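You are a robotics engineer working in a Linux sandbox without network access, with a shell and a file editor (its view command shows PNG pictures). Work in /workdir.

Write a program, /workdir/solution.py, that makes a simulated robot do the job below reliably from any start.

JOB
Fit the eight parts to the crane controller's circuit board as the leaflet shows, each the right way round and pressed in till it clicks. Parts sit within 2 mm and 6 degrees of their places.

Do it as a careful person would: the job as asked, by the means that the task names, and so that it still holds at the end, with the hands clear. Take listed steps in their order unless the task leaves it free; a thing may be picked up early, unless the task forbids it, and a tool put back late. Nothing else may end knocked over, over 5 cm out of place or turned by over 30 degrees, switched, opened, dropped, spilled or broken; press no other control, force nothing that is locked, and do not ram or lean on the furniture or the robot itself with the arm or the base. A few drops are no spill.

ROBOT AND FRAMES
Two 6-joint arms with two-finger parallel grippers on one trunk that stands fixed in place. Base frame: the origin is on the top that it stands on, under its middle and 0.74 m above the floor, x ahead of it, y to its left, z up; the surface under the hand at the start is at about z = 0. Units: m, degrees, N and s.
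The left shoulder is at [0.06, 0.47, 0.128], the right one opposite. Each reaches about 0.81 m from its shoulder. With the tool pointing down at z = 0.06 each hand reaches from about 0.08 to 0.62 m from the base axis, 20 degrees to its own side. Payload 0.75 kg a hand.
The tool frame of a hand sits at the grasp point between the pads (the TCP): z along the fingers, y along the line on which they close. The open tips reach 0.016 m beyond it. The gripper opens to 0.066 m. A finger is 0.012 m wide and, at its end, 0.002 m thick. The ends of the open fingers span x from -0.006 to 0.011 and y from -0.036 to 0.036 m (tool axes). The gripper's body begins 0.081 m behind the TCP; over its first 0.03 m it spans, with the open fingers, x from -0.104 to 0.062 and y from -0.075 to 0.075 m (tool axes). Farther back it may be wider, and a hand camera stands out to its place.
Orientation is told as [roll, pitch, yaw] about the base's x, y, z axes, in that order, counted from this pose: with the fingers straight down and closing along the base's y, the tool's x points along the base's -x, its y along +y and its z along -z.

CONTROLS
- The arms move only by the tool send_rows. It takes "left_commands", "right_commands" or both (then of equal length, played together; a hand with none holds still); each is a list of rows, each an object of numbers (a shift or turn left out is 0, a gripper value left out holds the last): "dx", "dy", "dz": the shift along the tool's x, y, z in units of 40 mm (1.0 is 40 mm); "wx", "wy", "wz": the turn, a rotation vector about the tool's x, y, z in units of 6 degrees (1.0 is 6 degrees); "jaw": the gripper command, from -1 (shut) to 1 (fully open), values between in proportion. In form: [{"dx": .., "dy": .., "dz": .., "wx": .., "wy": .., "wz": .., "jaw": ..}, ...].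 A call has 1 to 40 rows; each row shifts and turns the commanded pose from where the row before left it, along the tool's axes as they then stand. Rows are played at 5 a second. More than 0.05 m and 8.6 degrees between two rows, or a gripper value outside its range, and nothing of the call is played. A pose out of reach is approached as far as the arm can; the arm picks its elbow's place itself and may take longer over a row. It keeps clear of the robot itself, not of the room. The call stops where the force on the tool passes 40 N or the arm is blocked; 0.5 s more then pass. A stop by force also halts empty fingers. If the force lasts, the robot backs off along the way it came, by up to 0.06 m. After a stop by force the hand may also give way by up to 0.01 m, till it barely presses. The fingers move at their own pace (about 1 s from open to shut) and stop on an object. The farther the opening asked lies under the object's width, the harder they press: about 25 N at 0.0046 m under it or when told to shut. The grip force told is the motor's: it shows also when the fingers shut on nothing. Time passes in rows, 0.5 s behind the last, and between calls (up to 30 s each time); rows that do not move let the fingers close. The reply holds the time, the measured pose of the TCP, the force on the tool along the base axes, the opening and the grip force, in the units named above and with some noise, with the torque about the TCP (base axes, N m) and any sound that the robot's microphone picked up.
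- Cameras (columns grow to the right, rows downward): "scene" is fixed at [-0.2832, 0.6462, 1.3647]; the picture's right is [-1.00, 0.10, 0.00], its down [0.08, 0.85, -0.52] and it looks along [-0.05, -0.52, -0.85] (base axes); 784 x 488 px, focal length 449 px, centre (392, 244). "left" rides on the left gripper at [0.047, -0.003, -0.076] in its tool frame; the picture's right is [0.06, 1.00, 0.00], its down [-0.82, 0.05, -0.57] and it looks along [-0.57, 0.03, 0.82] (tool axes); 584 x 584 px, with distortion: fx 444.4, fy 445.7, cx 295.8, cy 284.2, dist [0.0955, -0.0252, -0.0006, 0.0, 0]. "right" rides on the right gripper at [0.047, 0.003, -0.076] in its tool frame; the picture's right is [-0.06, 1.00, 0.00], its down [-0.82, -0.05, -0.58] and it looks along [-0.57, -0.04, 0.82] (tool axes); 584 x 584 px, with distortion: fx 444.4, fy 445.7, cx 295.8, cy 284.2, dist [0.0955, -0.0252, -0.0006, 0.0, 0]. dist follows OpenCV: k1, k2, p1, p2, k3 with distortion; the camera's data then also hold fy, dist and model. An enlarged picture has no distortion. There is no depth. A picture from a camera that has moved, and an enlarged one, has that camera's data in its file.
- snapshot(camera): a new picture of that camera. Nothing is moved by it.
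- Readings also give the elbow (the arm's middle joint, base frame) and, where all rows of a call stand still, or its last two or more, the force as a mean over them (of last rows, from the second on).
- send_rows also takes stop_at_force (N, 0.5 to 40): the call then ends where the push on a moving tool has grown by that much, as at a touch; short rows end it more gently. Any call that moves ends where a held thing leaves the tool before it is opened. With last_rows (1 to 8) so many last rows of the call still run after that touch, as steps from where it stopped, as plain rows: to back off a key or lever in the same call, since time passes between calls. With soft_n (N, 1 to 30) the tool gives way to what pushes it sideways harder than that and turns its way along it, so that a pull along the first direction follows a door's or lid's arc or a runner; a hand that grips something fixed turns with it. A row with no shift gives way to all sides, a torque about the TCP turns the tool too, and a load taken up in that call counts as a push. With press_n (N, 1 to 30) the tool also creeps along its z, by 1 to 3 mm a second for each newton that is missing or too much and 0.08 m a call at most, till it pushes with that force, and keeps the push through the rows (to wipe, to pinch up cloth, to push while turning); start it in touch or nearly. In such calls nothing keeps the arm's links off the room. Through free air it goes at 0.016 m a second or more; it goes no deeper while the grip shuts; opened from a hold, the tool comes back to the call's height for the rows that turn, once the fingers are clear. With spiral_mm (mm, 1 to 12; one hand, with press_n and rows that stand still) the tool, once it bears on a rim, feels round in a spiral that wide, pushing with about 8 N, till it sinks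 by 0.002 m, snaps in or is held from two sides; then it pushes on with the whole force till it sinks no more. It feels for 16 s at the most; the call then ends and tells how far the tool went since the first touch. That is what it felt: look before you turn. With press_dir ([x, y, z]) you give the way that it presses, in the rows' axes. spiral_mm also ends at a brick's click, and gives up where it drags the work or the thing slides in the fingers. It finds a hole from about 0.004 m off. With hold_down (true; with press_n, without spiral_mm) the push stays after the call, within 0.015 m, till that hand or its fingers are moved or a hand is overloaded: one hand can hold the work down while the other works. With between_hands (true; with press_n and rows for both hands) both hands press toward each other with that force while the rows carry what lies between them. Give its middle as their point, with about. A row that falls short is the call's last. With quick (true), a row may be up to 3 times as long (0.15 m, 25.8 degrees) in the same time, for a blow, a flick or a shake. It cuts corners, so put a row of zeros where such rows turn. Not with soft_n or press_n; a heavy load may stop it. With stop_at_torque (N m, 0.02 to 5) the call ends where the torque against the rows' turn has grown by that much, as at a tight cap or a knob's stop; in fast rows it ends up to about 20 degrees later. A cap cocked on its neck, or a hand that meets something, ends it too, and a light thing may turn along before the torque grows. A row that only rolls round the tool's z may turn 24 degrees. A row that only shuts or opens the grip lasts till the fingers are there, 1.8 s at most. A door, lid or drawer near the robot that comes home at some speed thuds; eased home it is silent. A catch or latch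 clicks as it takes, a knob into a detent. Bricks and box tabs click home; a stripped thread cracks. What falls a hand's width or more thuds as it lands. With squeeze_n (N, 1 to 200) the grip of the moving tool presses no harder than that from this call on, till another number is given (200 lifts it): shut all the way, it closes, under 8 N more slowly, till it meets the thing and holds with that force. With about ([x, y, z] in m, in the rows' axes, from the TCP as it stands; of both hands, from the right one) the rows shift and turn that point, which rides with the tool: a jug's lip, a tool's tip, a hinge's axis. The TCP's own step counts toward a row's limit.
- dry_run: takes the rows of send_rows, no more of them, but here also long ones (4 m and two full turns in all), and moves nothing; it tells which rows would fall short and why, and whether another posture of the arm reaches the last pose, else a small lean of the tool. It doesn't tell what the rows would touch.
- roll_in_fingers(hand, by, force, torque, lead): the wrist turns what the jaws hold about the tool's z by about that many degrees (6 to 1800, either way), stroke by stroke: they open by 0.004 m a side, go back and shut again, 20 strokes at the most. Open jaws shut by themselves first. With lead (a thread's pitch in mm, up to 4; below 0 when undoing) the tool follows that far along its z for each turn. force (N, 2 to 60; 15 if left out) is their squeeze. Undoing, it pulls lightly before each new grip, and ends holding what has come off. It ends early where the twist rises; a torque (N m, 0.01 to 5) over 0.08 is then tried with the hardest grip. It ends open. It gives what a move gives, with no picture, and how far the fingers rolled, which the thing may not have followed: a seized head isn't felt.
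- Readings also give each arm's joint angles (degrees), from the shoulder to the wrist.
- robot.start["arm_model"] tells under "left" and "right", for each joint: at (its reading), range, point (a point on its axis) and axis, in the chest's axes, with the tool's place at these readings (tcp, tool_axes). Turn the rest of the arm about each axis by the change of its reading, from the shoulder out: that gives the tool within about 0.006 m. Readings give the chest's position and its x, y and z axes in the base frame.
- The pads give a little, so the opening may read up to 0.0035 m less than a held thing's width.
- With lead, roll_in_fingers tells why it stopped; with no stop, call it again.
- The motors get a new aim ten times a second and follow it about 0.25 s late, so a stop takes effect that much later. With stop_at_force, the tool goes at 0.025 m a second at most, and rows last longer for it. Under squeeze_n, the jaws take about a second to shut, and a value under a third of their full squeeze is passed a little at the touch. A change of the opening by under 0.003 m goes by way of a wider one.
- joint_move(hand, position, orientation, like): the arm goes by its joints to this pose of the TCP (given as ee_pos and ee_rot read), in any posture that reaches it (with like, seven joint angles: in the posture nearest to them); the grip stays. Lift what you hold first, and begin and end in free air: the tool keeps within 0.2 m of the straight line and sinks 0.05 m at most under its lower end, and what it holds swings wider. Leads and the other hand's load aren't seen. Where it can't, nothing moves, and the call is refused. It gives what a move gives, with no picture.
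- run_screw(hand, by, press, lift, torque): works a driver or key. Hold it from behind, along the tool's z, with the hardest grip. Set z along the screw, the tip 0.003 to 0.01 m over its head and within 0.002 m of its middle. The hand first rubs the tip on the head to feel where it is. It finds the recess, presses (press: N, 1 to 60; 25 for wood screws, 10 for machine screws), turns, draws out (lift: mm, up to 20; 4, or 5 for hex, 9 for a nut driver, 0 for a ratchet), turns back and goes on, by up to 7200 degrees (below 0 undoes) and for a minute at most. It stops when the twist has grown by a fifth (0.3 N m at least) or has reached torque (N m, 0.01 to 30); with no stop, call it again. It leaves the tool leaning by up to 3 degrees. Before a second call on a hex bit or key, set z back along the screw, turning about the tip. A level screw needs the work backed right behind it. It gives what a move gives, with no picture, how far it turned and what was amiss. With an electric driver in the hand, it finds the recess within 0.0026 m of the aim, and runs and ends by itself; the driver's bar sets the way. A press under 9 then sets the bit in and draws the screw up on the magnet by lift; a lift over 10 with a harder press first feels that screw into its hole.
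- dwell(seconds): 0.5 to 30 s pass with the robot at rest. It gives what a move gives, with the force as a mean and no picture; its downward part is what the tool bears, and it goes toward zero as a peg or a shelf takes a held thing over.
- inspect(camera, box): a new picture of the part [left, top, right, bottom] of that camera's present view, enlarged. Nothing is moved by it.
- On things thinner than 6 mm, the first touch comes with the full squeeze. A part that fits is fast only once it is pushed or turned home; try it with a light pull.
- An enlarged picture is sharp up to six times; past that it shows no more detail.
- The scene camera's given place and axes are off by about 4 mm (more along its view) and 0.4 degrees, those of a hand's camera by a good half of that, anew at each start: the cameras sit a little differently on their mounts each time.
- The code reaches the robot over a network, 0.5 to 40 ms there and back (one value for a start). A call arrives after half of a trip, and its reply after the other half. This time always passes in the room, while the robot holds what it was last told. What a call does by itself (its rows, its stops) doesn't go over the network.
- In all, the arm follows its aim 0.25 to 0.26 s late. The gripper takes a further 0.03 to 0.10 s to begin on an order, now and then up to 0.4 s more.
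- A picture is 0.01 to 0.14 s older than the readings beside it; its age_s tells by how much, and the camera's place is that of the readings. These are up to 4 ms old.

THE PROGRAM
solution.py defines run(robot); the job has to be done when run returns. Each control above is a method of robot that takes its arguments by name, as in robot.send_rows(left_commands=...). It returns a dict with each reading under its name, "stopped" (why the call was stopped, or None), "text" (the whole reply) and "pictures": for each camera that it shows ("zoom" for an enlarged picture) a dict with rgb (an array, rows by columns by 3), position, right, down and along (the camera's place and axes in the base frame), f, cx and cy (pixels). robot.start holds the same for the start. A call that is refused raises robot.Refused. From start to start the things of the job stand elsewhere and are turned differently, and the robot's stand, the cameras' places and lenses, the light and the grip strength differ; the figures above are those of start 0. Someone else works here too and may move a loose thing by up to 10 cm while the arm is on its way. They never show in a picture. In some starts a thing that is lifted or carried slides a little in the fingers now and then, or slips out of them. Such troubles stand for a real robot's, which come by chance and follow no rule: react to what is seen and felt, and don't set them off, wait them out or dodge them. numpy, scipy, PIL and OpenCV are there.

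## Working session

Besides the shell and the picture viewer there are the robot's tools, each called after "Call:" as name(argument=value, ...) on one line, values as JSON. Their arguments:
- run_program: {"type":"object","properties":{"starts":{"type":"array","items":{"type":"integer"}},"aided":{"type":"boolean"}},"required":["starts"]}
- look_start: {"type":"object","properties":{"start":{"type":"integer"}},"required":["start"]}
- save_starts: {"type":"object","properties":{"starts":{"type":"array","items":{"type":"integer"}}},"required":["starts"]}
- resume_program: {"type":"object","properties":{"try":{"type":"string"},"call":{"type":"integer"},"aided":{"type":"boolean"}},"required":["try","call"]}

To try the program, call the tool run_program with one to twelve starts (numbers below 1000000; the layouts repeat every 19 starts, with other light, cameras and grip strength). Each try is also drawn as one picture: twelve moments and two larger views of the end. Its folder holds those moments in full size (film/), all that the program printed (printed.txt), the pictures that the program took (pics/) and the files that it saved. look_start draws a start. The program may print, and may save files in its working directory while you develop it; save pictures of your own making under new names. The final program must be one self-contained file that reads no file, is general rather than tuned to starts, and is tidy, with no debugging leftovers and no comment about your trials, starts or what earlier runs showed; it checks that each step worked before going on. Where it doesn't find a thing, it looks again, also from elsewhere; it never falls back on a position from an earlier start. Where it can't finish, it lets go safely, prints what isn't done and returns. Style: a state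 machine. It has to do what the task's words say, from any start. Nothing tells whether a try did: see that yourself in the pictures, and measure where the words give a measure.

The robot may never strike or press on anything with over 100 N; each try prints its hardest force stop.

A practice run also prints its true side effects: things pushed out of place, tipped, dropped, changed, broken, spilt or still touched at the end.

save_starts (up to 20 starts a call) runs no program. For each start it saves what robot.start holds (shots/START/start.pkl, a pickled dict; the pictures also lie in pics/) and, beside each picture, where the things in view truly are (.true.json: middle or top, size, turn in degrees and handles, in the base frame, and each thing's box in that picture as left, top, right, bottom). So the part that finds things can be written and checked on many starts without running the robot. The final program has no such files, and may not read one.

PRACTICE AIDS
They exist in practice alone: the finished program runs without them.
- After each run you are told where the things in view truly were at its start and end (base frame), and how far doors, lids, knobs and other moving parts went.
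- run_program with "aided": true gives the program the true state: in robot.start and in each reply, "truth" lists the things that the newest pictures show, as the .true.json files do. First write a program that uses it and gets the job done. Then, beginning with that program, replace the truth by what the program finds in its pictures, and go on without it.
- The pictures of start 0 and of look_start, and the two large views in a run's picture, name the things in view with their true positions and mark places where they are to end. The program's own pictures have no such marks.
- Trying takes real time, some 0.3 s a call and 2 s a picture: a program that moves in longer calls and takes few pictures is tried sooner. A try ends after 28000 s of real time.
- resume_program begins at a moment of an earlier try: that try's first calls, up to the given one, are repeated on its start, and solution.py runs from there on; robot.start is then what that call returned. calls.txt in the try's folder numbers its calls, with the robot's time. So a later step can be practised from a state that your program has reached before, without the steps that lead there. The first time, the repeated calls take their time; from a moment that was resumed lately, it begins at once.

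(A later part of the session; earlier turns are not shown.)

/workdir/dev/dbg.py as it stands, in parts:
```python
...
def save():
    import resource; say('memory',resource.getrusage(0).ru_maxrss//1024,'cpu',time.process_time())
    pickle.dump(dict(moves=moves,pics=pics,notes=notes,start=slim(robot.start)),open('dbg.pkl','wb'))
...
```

View /tmp/o.png

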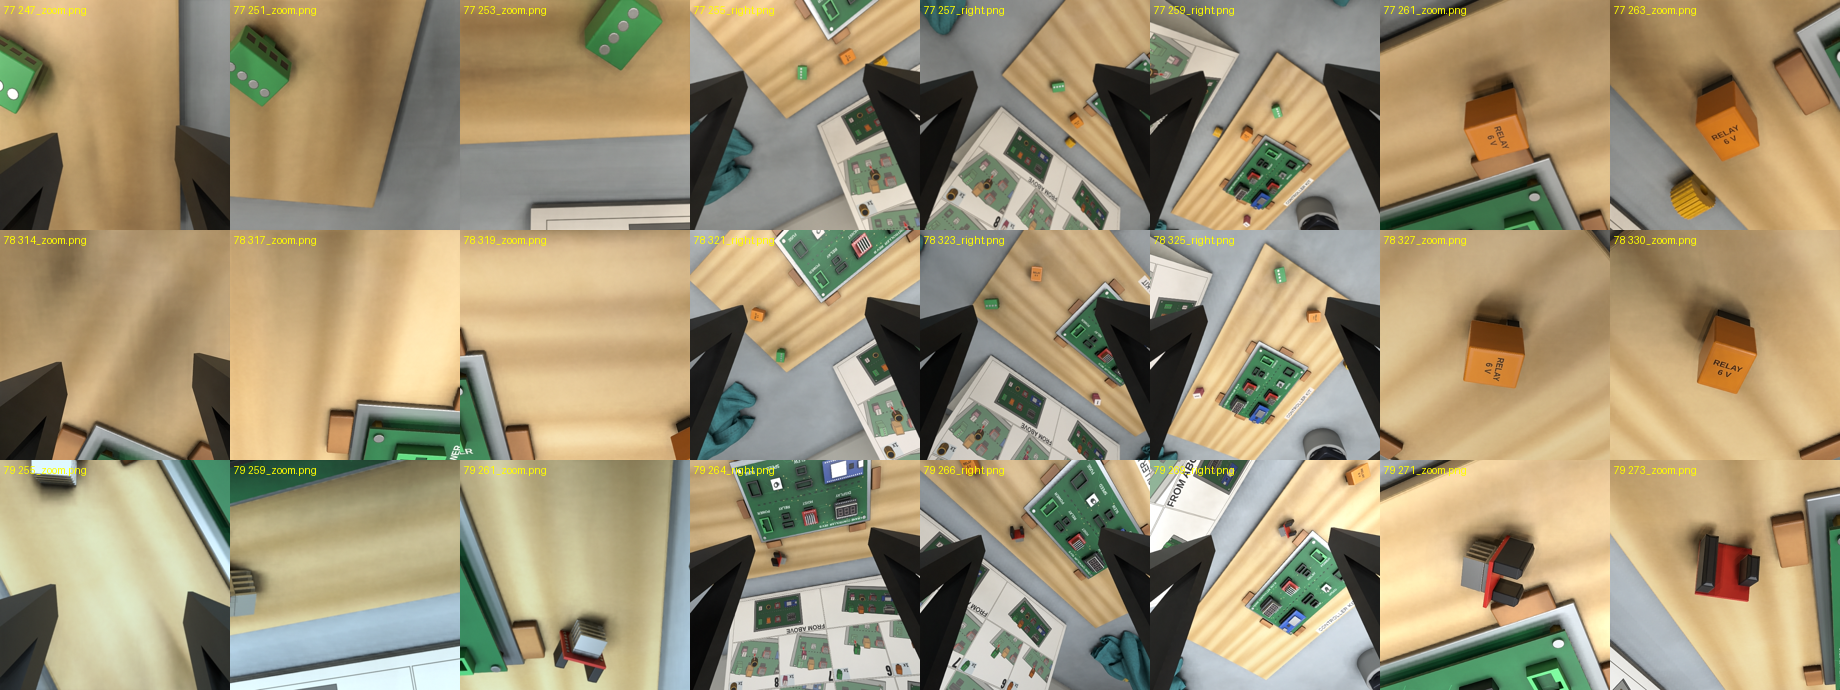

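Call:
run_program(starts=[83,84,85,86,87,88])

```text
start 83: the program ran to its end; ended at 782 s after 499 calls; force stops 0; side effects: none; picture: runs/048_start83/film.png
truly, at the start (base frame, m): processor module middle [0.143, 0.05, 0.022], turned -21.0 degrees; display module middle [0.192, 0.227, 0.01], turned -37.0 degrees; motor driver middle [0.359, 0.017, 0.011], turned 146.0 degrees; relay middle [0.116, -0.353, 0.014], turned -75.0 degrees; terminal plug middle [0.086, -0.085, 0.025], turned 60.0 degrees; teal club t-shirt middle [0.301, 0.331, 0.038], its own corners (two of the hem, then the upper outer ends) [[0.219, 0.344, 0.002], [0.311, 0.358, 0.002], [0.32, 0.231, 0.001], [0.245, 0.407, 0.002]], the middle of its top edge [0.391, 0.272, 0.001], 16% lying open; teal club t-shirt middle [0.304, -0.557, 0.035], its own corners (two of the hem, then the upper outer ends) [[0.33, -0.6, 0.001], [0.293, -0.56, 0.001], [0.329, -0.447, 0.001], [0.338, -0.527, 0.001]], the middle of its top edge [0.323, -0.533, 0.066], 16% lying open; circuit leaflet middle [0.478, -0.111, 0.133], turned -90.0 degrees; controller circuit board middle [0.188, -0.085, 0.028], turned -90.0 degrees; circuit kit board middle [0.2, -0.085, 0.009], turned -90.0 degrees
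truly, at the end (base frame, m): processor module middle [0.161, -0.031, 0.033], turned -90.0 degrees; display module middle [0.215, -0.03, 0.035], turned -90.0 degrees; motor driver middle [0.215, -0.086, 0.037], turned -90.0 degrees; motor driver middle [0.161, -0.086, 0.037], turned -90.0 degrees; relay middle [0.216, -0.124, 0.039], turned -90.0 degrees; terminal plug middle [0.215, -0.157, 0.036], turned -90.0 degrees; cartridge fuse middle [0.161, -0.157, 0.036], turned 91.0 degrees; speed knob middle [0.161, -0.124, 0.04], turned -31.0 degrees; teal club t-shirt middle [0.301, 0.331, 0.038], its own corners (two of the hem, then the upper outer ends) [[0.219, 0.344, 0.002], [0.311, 0.358, 0.002], [0.32, 0.231, 0.001], [0.245, 0.407, 0.002]], the middle of its top edge [0.391, 0.272, 0.001], 16% lying open; teal club t-shirt middle [0.304, -0.557, 0.035], its own corners (two of the hem, then the upper outer ends) [[0.33, -0.6, 0.001], [0.293, -0.56, 0.001], [0.329, -0.447, 0.001], [0.338, -0.527, 0.001]], the middle of its top edge [0.323, -0.533, 0.066], 16% lying open; controller circuit board middle [0.187, -0.086, 0.028], turned -90.0 degrees; circuit kit board middle [0.2, -0.085, 0.009], turned -90.0 degrees; circuit leaflet middle [0.478, -0.111, 0.133], turned -90.0 degrees
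All eight parts are fitted.

start 84: the program ran to its end; ended at 618 s after 379 calls; force stops 0; side effects: none; picture: runs/048_start84/film.png
truly, at the start (base frame, m): processor module middle [0.314, 0.128, 0.022], turned 71.0 degrees; display module middle [0.128, 0.251, 0.01], turned 65.0 degrees; motor driver middle [0.094, 0.065, 0.026], turned -151.0 degrees; motor driver middle [0.355, 0.22, 0.012], turned -92.0 degrees; relay middle [0.037, 0.116, 0.009], turned 24.0 degrees; terminal plug middle [0.306, -0.184, 0.025], turned -39.0 degrees; controller circuit board middle [0.188, -0.035, 0.028], turned -90.0 degrees; circuit leaflet middle [0.481, -0.056, 0.133], turned -90.0 degrees; circuit kit board middle [0.2, -0.035, 0.009], turned -90.0 degrees; teal club t-shirt middle [0.301, 0.381, 0.038], its own corners (two of the hem, then the upper outer ends) [[0.219, 0.394, 0.002], [0.311, 0.408, 0.002], [0.32, 0.281, 0.001], [0.245, 0.457, 0.002]], the middle of its top edge [0.391, 0.322, 0.001], 16% lying open
truly, at the end (base frame, m): processor module middle [0.161, 0.02, 0.033], turned -90.0 degrees; display module middle [0.215, 0.02, 0.035], turned -90.0 degrees; motor driver middle [0.215, -0.036, 0.037], turned -90.0 degrees; motor driver middle [0.161, -0.036, 0.037], turned -90.0 degrees; relay middle [0.216, -0.074, 0.039], turned -90.0 degrees; terminal plug middle [0.215, -0.107, 0.036], turned -90.0 degrees; cartridge fuse middle [0.161, -0.108, 0.036], turned 91.0 degrees; speed knob middle [0.161, -0.074, 0.04], turned -1.0 degrees; teal club t-shirt middle [0.301, 0.381, 0.038], its own corners (two of the hem, then the upper outer ends) [[0.219, 0.394, 0.002], [0.311, 0.408, 0.002], [0.32, 0.281, 0.001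], [0.245, 0.457, 0.002]], the middle of its top edge [0.391, 0.322, 0.001], 16% lying open; teal club t-shirt middle [0.304, -0.507, 0.035], its own corners (two of the hem, then the upper outer ends) [[0.33, -0.55, 0.001], [0.293, -0.51, 0.001], [0.329, -0.397, 0.001], [0.338, -0.477, 0.001]], the middle of its top edge [0.323, -0.483, 0.066], 16% lying open; controller circuit board middle [0.187, -0.036, 0.028], turned -90.0 degrees; folded club t-shirt middle [-0.01, -0.713, 0.031], turned -89.0 degrees; folded club t-shirt middle [-0.002, -0.708, 0.01], turned -91.0 degrees; circuit kit board middle [0.2, -0.035, 0.009], turned -90.0 degrees
All eight parts are fitted.

start 85: the program ran to its end; ended at 622 s after 377 calls; force stops 0; side effects: none; picture: runs/048_start85/film.png
truly, at the start (base frame, m): processor module middle [0.413, -0.017, 0.022], turned -66.0 degrees; display module middle [0.145, -0.117, 0.017], turned -165.0 degrees; motor driver middle [0.157, 0.149, 0.012], turned 130.0 degrees; motor driver middle [0.387, -0.106, 0.026], turned 128.0 degrees; relay middle [0.196, -0.164, 0.027], turned -79.0 degrees; terminal plug middle [0.187, -0.017, 0.025], turned -175.0 degrees; cartridge fuse middle [0.225, -0.304, 0.006], turned 112.0 degrees; speed knob middle [0.332, -0.3, 0.008], turned -127.0 degrees; controller circuit board middle [0.288, -0.035, 0.028], turned -90.0 degrees; circuit kit board middle [0.3, -0.035, 0.009], turned -90.0 degrees; circuit leaflet middle [0.568, -0.059, 0.133], turned -93.0 degrees; teal club t-shirt middle [0.401, 0.381, 0.038], its own corners (two of the hem, then the upper outer ends) [[0.319, 0.394, 0.002], [0.411, 0.408, 0.002], [0.42, 0.281, 0.001], [0.345, 0.457, 0.002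]], the middle of its top edge [0.491, 0.322, 0.001], 16% lying open; teal club t-shirt middle [0.404, -0.506, 0.035], its own corners (two of the hem, then the upper outer ends) [[0.431, -0.55, 0.001], [0.393, -0.51, 0.001], [0.429, -0.396, 0.001], [0.438, -0.477, 0.001]], the middle of its top edge [0.423, -0.483, 0.066], 16% lying open
truly, at the end (base frame, m): processor module middle [0.262, 0.019, 0.033], turned -90.0 degrees; display module middle [0.316, 0.02, 0.035], turned -90.0 degrees; motor driver middle [0.262, -0.035, 0.037], turned -90.0 degrees; motor driver middle [0.316, -0.035, 0.037], turned -90.0 degrees; relay middle [0.316, -0.074, 0.039], turned -90.0 degrees; terminal plug middle [0.316, -0.107, 0.036], turned -91.0 degrees; cartridge fuse middle [0.262, -0.107, 0.036], turned 89.0 degrees; speed knob middle [0.262, -0.073, 0.04], turned 60.0 degrees; teal club t-shirt middle [0.401, 0.381, 0.038], its own corners (two of the hem, then the upper outer ends) [[0.319, 0.394, 0.002], [0.411, 0.408, 0.002], [0.42, 0.281, 0.001], [0.345, 0.457, 0.002]], the middle of its top edge [0.491, 0.322, 0.001], 16% lying open; teal club t-shirt middle [0.404, -0.506, 0.035], its own corners (two of the hem, then the upper outer ends) [[0.431, -0.55, 0.001], [0.393, -0.51, 0.001], [0.429, -0.396, 0.001], [0.438, -0.477, 0.001]], the middle of its top edge [0.423, -0.483, 0.066], 16% lying open; folded club t-shirt middle [0.09, -0.713, 0.031], turned -89.0 degrees; folded club t-shirt middle [0.099, -0.708, 0.01], turned -91.0 degrees; controller circuit board middle [0.288, -0.035, 0.028], turned -90.0 degrees
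All eight parts are fitted.

start 86: the program ran to its end; ended at 544 s after 340 calls; force stops 0; side effects: none; picture: runs/048_start86/film.png
truly, at the start (base frame, m): processor module middle [0.087, 0.238, 0.008], turned 180.0 degrees; display module middle [0.306, 0.255, 0.01], turned 178.0 degrees; motor driver middle [0.342, 0.09, 0.012], turned -72.0 degrees; motor driver middle [0.09, 0.099, 0.026], turned 156.0 degrees; relay middle [0.194, -0.349, 0.014], turned 125.0 degrees; terminal plug middle [0.304, -0.134, 0.025], turned 142.0 degrees; speed knob middle [0.299, 0.081, 0.021], turned 36.0 degrees; circuit leaflet middle [0.47, -0.035, 0.133], turned -90.0 degrees; controller circuit board middle [0.188, -0.035, 0.028], turned -90.0 degrees; circuit kit board middle [0.2, -0.035, 0.009], turned -90.0 degrees; teal club t-shirt middle [0.304, -0.506, 0.035], its own corners (two of the hem, then the upper outer ends) [[0.331, -0.55, 0.001], [0.293, -0.51, 0.001], [0.329, -0.396, 0.001], [0.338, -0.477, 0.001]], the middle of its top edge [0.323, -0.483, 0.066], 16% lying open; teal club t-shirt middle [0.301, 0.381, 0.038], its own corners (two of the hem, then the upper outer ends) [[0.219, 0.394, 0.002], [0.311, 0.408, 0.002], [0.32, 0.281, 0.001], [0.245, 0.457, 0.002]], the middle of its top edge [0.391, 0.322, 0.001], 16% lying open
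truly, at the end (base frame, m): processor module middle [0.161, 0.02, 0.033], turned -90.0 degrees; display module middle [0.215, 0.02, 0.035], turned -90.0 degrees; motor driver middle [0.161, -0.035, 0.037], turned -90.0 degrees; motor driver middle [0.215, -0.035, 0.037], turned -90.0 degrees; relay middle [0.215, -0.073, 0.039], turned -90.0 degrees; terminal plug middle [0.215, -0.107, 0.036], turned -90.0 degrees; cartridge fuse middle [0.162, -0.107, 0.036], turned 91.0 degrees; speed knob middle [0.161, -0.073, 0.04], turned -43.0 degrees; teal club t-shirt middle [0.301, 0.381, 0.038], its own corners (two of the hem, then the upper outer ends) [[0.219, 0.394, 0.002], [0.311, 0.408, 0.002], [0.32, 0.281, 0.001], [0.245, 0.457, 0.002]], the middle of its top edge [0.391, 0.322, 0.001], 16% lying open; teal club t-shirt middle [0.304, -0.506, 0.035], its own corners (two of the hem, then the upper outer ends) [[0.331, -0.55, 0.001], [0.293, -0.51, 0.001], [0.329, -0.396, 0.001], [0.338, -0.477, 0.001]], the middle of its top edge [0.323, -0.483, 0.066], 16% lying open; folded club t-shirt middle [-0.01, -0.713, 0.031], turned -89.0 degrees; controller circuit board middle [0.187, -0.035, 0.028], turned -90.0 degrees; folded club t-shirt middle [-0.001, -0.708, 0.01], turned -91.0 degrees; circuit kit board middle [0.2, -0.035, 0.009], turned -90.0 degrees
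All eight parts are fitted.

start 87: the program ran to its end; ended at 617 s after 370 calls; force stops 0; side effects: none; picture: runs/048_start87/film.png
truly, at the start (base frame, m): processor module middle [0.153, 0.11, 0.022], turned 125.0 degrees; display module middle [0.277, 0.179, 0.024], turned -80.0 degrees; motor driver middle [0.083, 0.121, 0.026], turned 146.0 degrees; motor driver middle [0.098, -0.087, 0.026], turned -136.0 degrees; relay middle [0.28, -0.262, 0.027], turned 102.0 degrees; terminal plug middle [0.034, -0.179, 0.011], turned -151.0 degrees; cartridge fuse middle [0.339, 0.027, 0.011], turned 171.0 degrees; speed knob middle [0.22, -0.32, 0.008], turned 128.0 degrees; circuit leaflet middle [0.471, -0.046, 0.133], turned -91.0 degrees; controller circuit board middle [0.188, -0.035, 0.028], turned -90.0 degrees; circuit kit board middle [0.2, -0.035, 0.009], turned -90.0 degrees; teal club t-shirt middle [0.301, 0.381, 0.038], its own corners (two of the hem, then the upper outer ends) [[0.219, 0.394, 0.002], [0.311, 0.408, 0.002], [0.32, 0.281, 0.001], [0.245, 0.457, 0.002]], the middle of its top edge [0.391, 0.322, 0.001], 16% lying open; teal club t-shirt middle [0.304, -0.506, 0.035], its own corners (two of the hem, then the upper outer ends) [[0.331, -0.55, 0.001], [0.293, -0.51, 0.001], [0.329, -0.396, 0.001], [0.338, -0.477, 0.001]], the middle of its top edge [0.323, -0.483, 0.066], 16% lying open
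truly, at the end (base frame, m): processor module middle [0.161, 0.02, 0.033], turned -90.0 degrees; display module middle [0.215, 0.02, 0.035], turned -90.0 degrees; motor driver middle [0.215, -0.035, 0.037], turned -90.0 degrees; motor driver middle [0.161, -0.035, 0.037], turned -90.0 degrees; relay middle [0.216, -0.074, 0.039], turned -90.0 degrees; terminal plug middle [0.216, -0.107, 0.036], turned -90.0 degrees; cartridge fuse middle [0.162, -0.107, 0.036], turned -89.0 degrees; speed knob middle [0.161, -0.073, 0.04], turned 59.0 degrees; teal club t-shirt middle [0.301, 0.381, 0.038], its own corners (two of the hem, then the upper outer ends) [[0.219, 0.394, 0.002], [0.311, 0.408, 0.002], [0.32, 0.281, 0.001], [0.245, 0.457, 0.002]], the middle of its top edge [0.391, 0.322, 0.001], 16% lying open; teal club t-shirt middle [0.304, -0.506, 0.035], its own corners (two of the hem, then the upper outer ends) [[0.331, -0.55, 0.001], [0.293, -0.51, 0.001], [0.329, -0.396, 0.001], [0.338, -0.477, 0.001]], the middle of its top edge [0.323, -0.483, 0.066], 16% lying open; folded club t-shirt middle [-0.01, -0.713, 0.031], turned -89.0 degrees; folded club t-shirt middle [-0.001, -0.708, 0.01], turned -91.0 degrees; controller circuit board middle [0.187, -0.035, 0.028], turned -90.0 degrees; circuit kit board middle [0.2, -0.035, 0.009], turned -90.0 degrees
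All eight parts are fitted.

start 88: the program ran to its end; ended at 650 s after 423 calls; force stops 0; side effects: none; picture: runs/048_start88/film.png
truly, at the start (base frame, m): processor module middle [0.319, -0.104, 0.022], turned 16.0 degrees; display module middle [0.112, 0.156, 0.024], turned 102.0 degrees; motor driver middle [0.233, 0.134, 0.026], turned -66.0 degrees; motor driver middle [0.359, 0.119, 0.012], turned -128.0 degrees; relay middle [0.163, -0.364, 0.014], turned 166.0 degrees; terminal plug middle [0.291, -0.171, 0.025], turned 14.0 degrees; cartridge fuse middle [0.249, 0.05, 0.025], turned 64.0 degrees; speed knob middle [0.276, -0.208, 0.021], turned -86.0 degrees; circuit leaflet middle [0.463, -0.066, 0.133], turned -91.0 degrees; controller circuit board middle [0.188, -0.085, 0.028], turned -90.0 degrees; circuit kit board middle [0.2, -0.085, 0.009], turned -90.0 degrees; teal club t-shirt middle [0.301, 0.331, 0.038], its own corners (two of the hem, then the upper outer ends) [[0.219, 0.344, 0.002], [0.311, 0.358, 0.002], [0.32, 0.231, 0.001], [0.245, 0.407, 0.002]], the middle of its top edge [0.391, 0.272, 0.001], 16% lying open; teal club t-shirt middle [0.304, -0.556, 0.035], its own corners (two of the hem, then the upper outer ends) [[0.331, -0.6, 0.001], [0.293, -0.56, 0.001], [0.329, -0.446, 0.001], [0.338, -0.527, 0.001]], the middle of its top edge [0.323, -0.533, 0.066], 16% lying open
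truly, at the end (base frame, m): processor module middle [0.162, -0.031, 0.033], turned -90.0 degrees; display module middle [0.216, -0.03, 0.035], turned -90.0 degrees; motor driver middle [0.216, -0.086, 0.037], turned -90.0 degrees; motor driver middle [0.162, -0.086, 0.037], turned -90.0 degrees; relay middle [0.216, -0.124, 0.039], turned -90.0 degrees; terminal plug middle [0.216, -0.158, 0.036], turned -90.0 degrees; cartridge fuse middle [0.162, -0.158, 0.036], turned -90.0 degrees; speed knob middle [0.162, -0.124, 0.04], turned -12.0 degrees; teal club t-shirt middle [0.301, 0.331, 0.038], its own corners (two of the hem, then the upper outer ends) [[0.219, 0.344, 0.002], [0.311, 0.358, 0.002], [0.32, 0.231, 0.001], [0.245, 0.407, 0.002]], the middle of its top edge [0.391, 0.272, 0.001], 16% lying open; teal club t-shirt middle [0.304, -0.556, 0.035], its own corners (two of the hem, then the upper outer ends) [[0.331, -0.6, 0.001], [0.293, -0.56, 0.001], [0.329, -0.446, 0.001], [0.338, -0.527, 0.001]], the middle of its top edge [0.323, -0.533, 0.066], 16% lying open; controller circuit board middle [0.188, -0.086, 0.028], turned -90.0 degrees; circuit kit board middle [0.2, -0.085, 0.009], turned -90.0 degrees
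All eight parts are fitted.
```

```bash
cd /workdir; cmp solution.py runs/048_start88/solution.py && echo "solution.py is the version tried"; grep -nE "^(import|from) " solution.py; echo "-- leftovers:"; grep -nEi "DEBUG|#DBG|open\(|pickle|truth|imread|imwrite|np\.(load|save)|trial|earlier run|start [0-9]|TODO" solution.py; echo "-- comments:"; grep -n "#" solution.py | cut -c1-140; echo "-- long lines: $(awk 'length>120' solution.py | wc -l)"; sed -n 1,22p solution.py; grep -c . runs/04[5-8]_*/printed.txt | wc -l; grep -H Setback runs/04[5-8]_*/printed.txt | sed 's/runs\///; s/\/printed.txt//'; python - <<'EOF'
import glob
from PIL import Image, ImageDraw
W=Image.new('RGB',(1440,1080))
for i,r in enumerate(sorted(glob.glob('runs/04[78]_*'))):
    m=Image.open(sorted(glob.glob(r+'/pics/*zoom*.png'))[-1]).convert('RGB').resize((360,360))
    ImageDraw.Draw(m).text((4,4),r[-2:],fill=(255,255,0)); W.paste(m,(360*(i%4),360*(i//4)))
W.save('/tmp/o.png')
EOF
```

```text
solution.py is the version tried
7:import copy
8:import itertools
10:import cv2
11:import numpy as np
12:from scipy.fft import irfft2, rfft2
13:from scipy.optimize import least_squares
14:from scipy.spatial import ConvexHull
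15:from scipy.spatial.transform import Rotation
-- leftovers:
-- comments:
17:# ---------------------------------------------------------------- geometry
163:# ---------------------------------------------------------------- the kit
165:# The board's frame lies on the middle of its top, x along it toward the power socket.
166:# A part's frame lies under its middle, with the board's axes once it is fitted.
328:# ---------------------------------------------------------------- the gripper
331:# Sections through a finger: z, least and greatest x, inner and outer y beyond half the opening.
347:# ---------------------------------------------------------------- seeing
349:# Hue, its tolerance, and the ranges of saturation and brightness.
638:# ---------------------------------------------------------------- the arms
643:STIFFNESS = np.array([5.0, 4.9, 4.3, 0.8, 0.9, 0.5])  # N m a degree
683:    # -- kinematics
771:    # -- moving
911:    # -- looking
960:# ---------------------------------------------------------------- telling how a part lies
1109:# What each of the measures of likeness counts toward a pose's merit.
1178:# ---------------------------------------------------------------- what is in the way
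1184:# The leaflet's frame lies under the middle of its foot, x the way it leans.
1452:# ---------------------------------------------------------------- planning
1756:# ---------------------------------------------------------------- the job
1779:    # -- getting about
1823:    # -- looking
1958:    # -- states
-- long lines: 0
"""Fits the eight parts to the crane controller's circuit board.

Lengths are in mm, angles in degrees, and poses are 4 x 4 matrices in the base frame unless
their name says otherwise. The hand cameras find the board and the parts by laying solid
models over their pictures; the same sightings calibrate the arms. The state machine is Job.
"""
import copy
import itertools

import cv2
import numpy as np
from scipy.fft import irfft2, rfft2
from scipy.optimize import least_squares
from scipy.spatial import ConvexHull
from scipy.spatial.transform import Rotation

# ---------------------------------------------------------------- geometry

X, Y, Z = np.eye(3)
DOWN = np.diag([-1.0, 1.0, -1.0])


24
045_start65:Setback: the motor driver is not gripped as meant
045_start67:Setback: the left arm stopped in row 4 (left hand): the held thing left the tool
045_start67:Setback: the relay is not where it was
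046_start72:Setback: the cartridge fuse is not to be seen in the hand
046_start74:Setback: the left arm stopped in row 1 (left hand): the held thing left the tool
046_start74:Setback: the terminal plug is not where it was
047_start77:Setback: the relay is not where it was
047_start78:Setback: the relay is not where it was
047_start79:Setback: the motor driver is not where it was
047_start80:Setback: the left arm stopped in row 4 (left hand): the held thing left the tool
```

View /tmp/o.png

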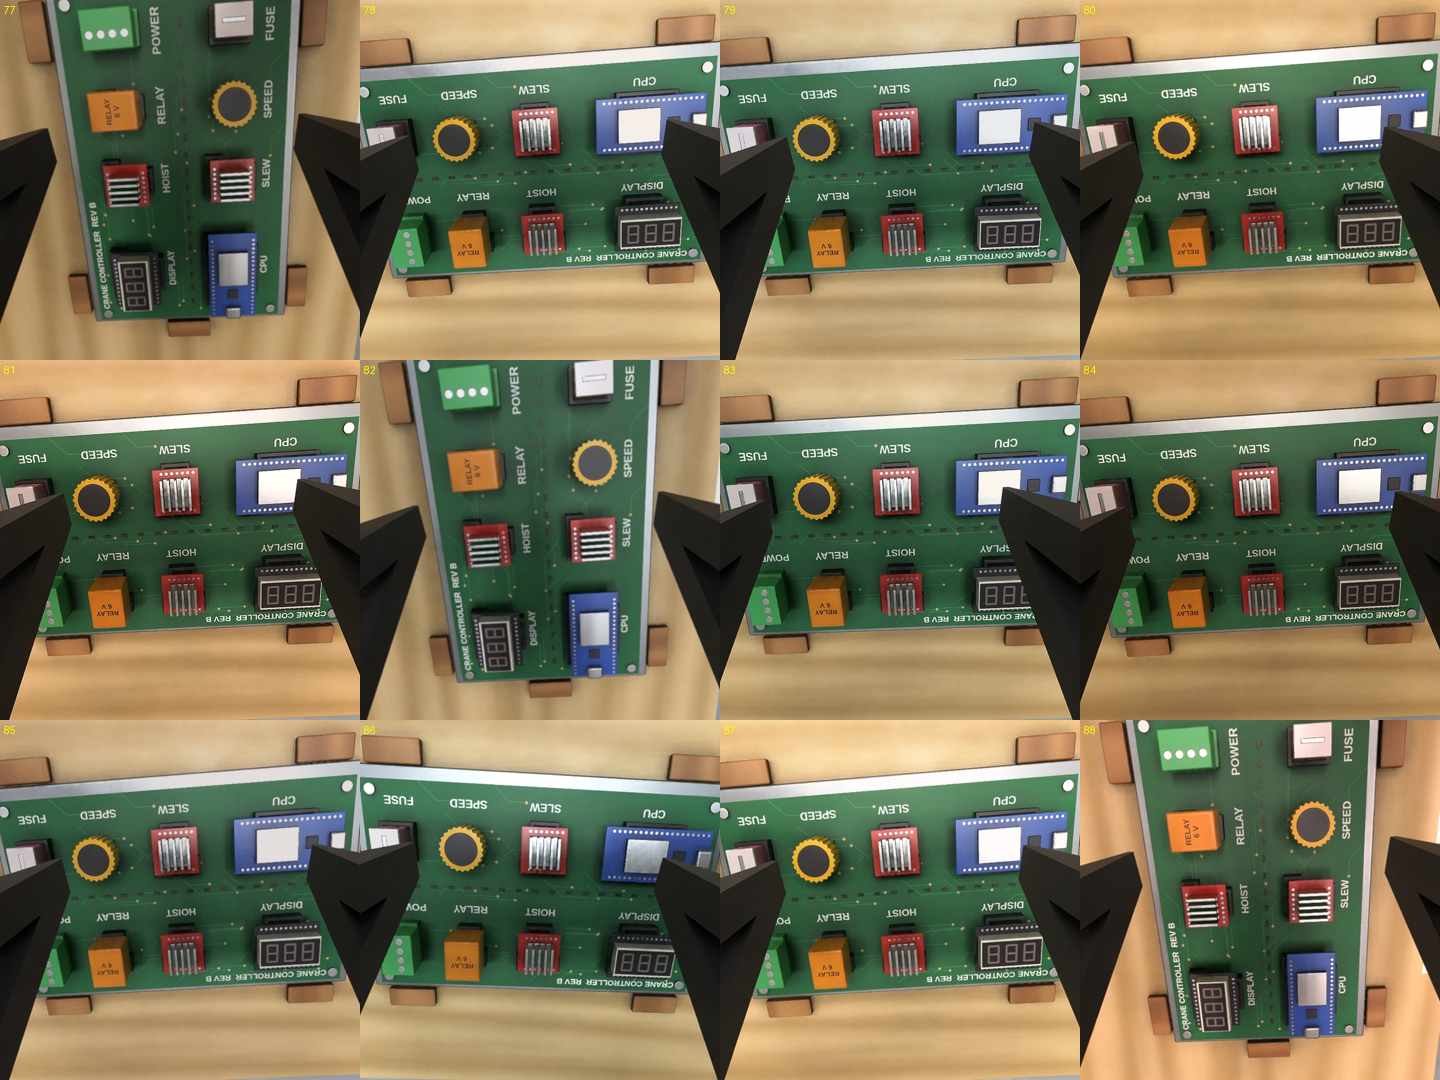

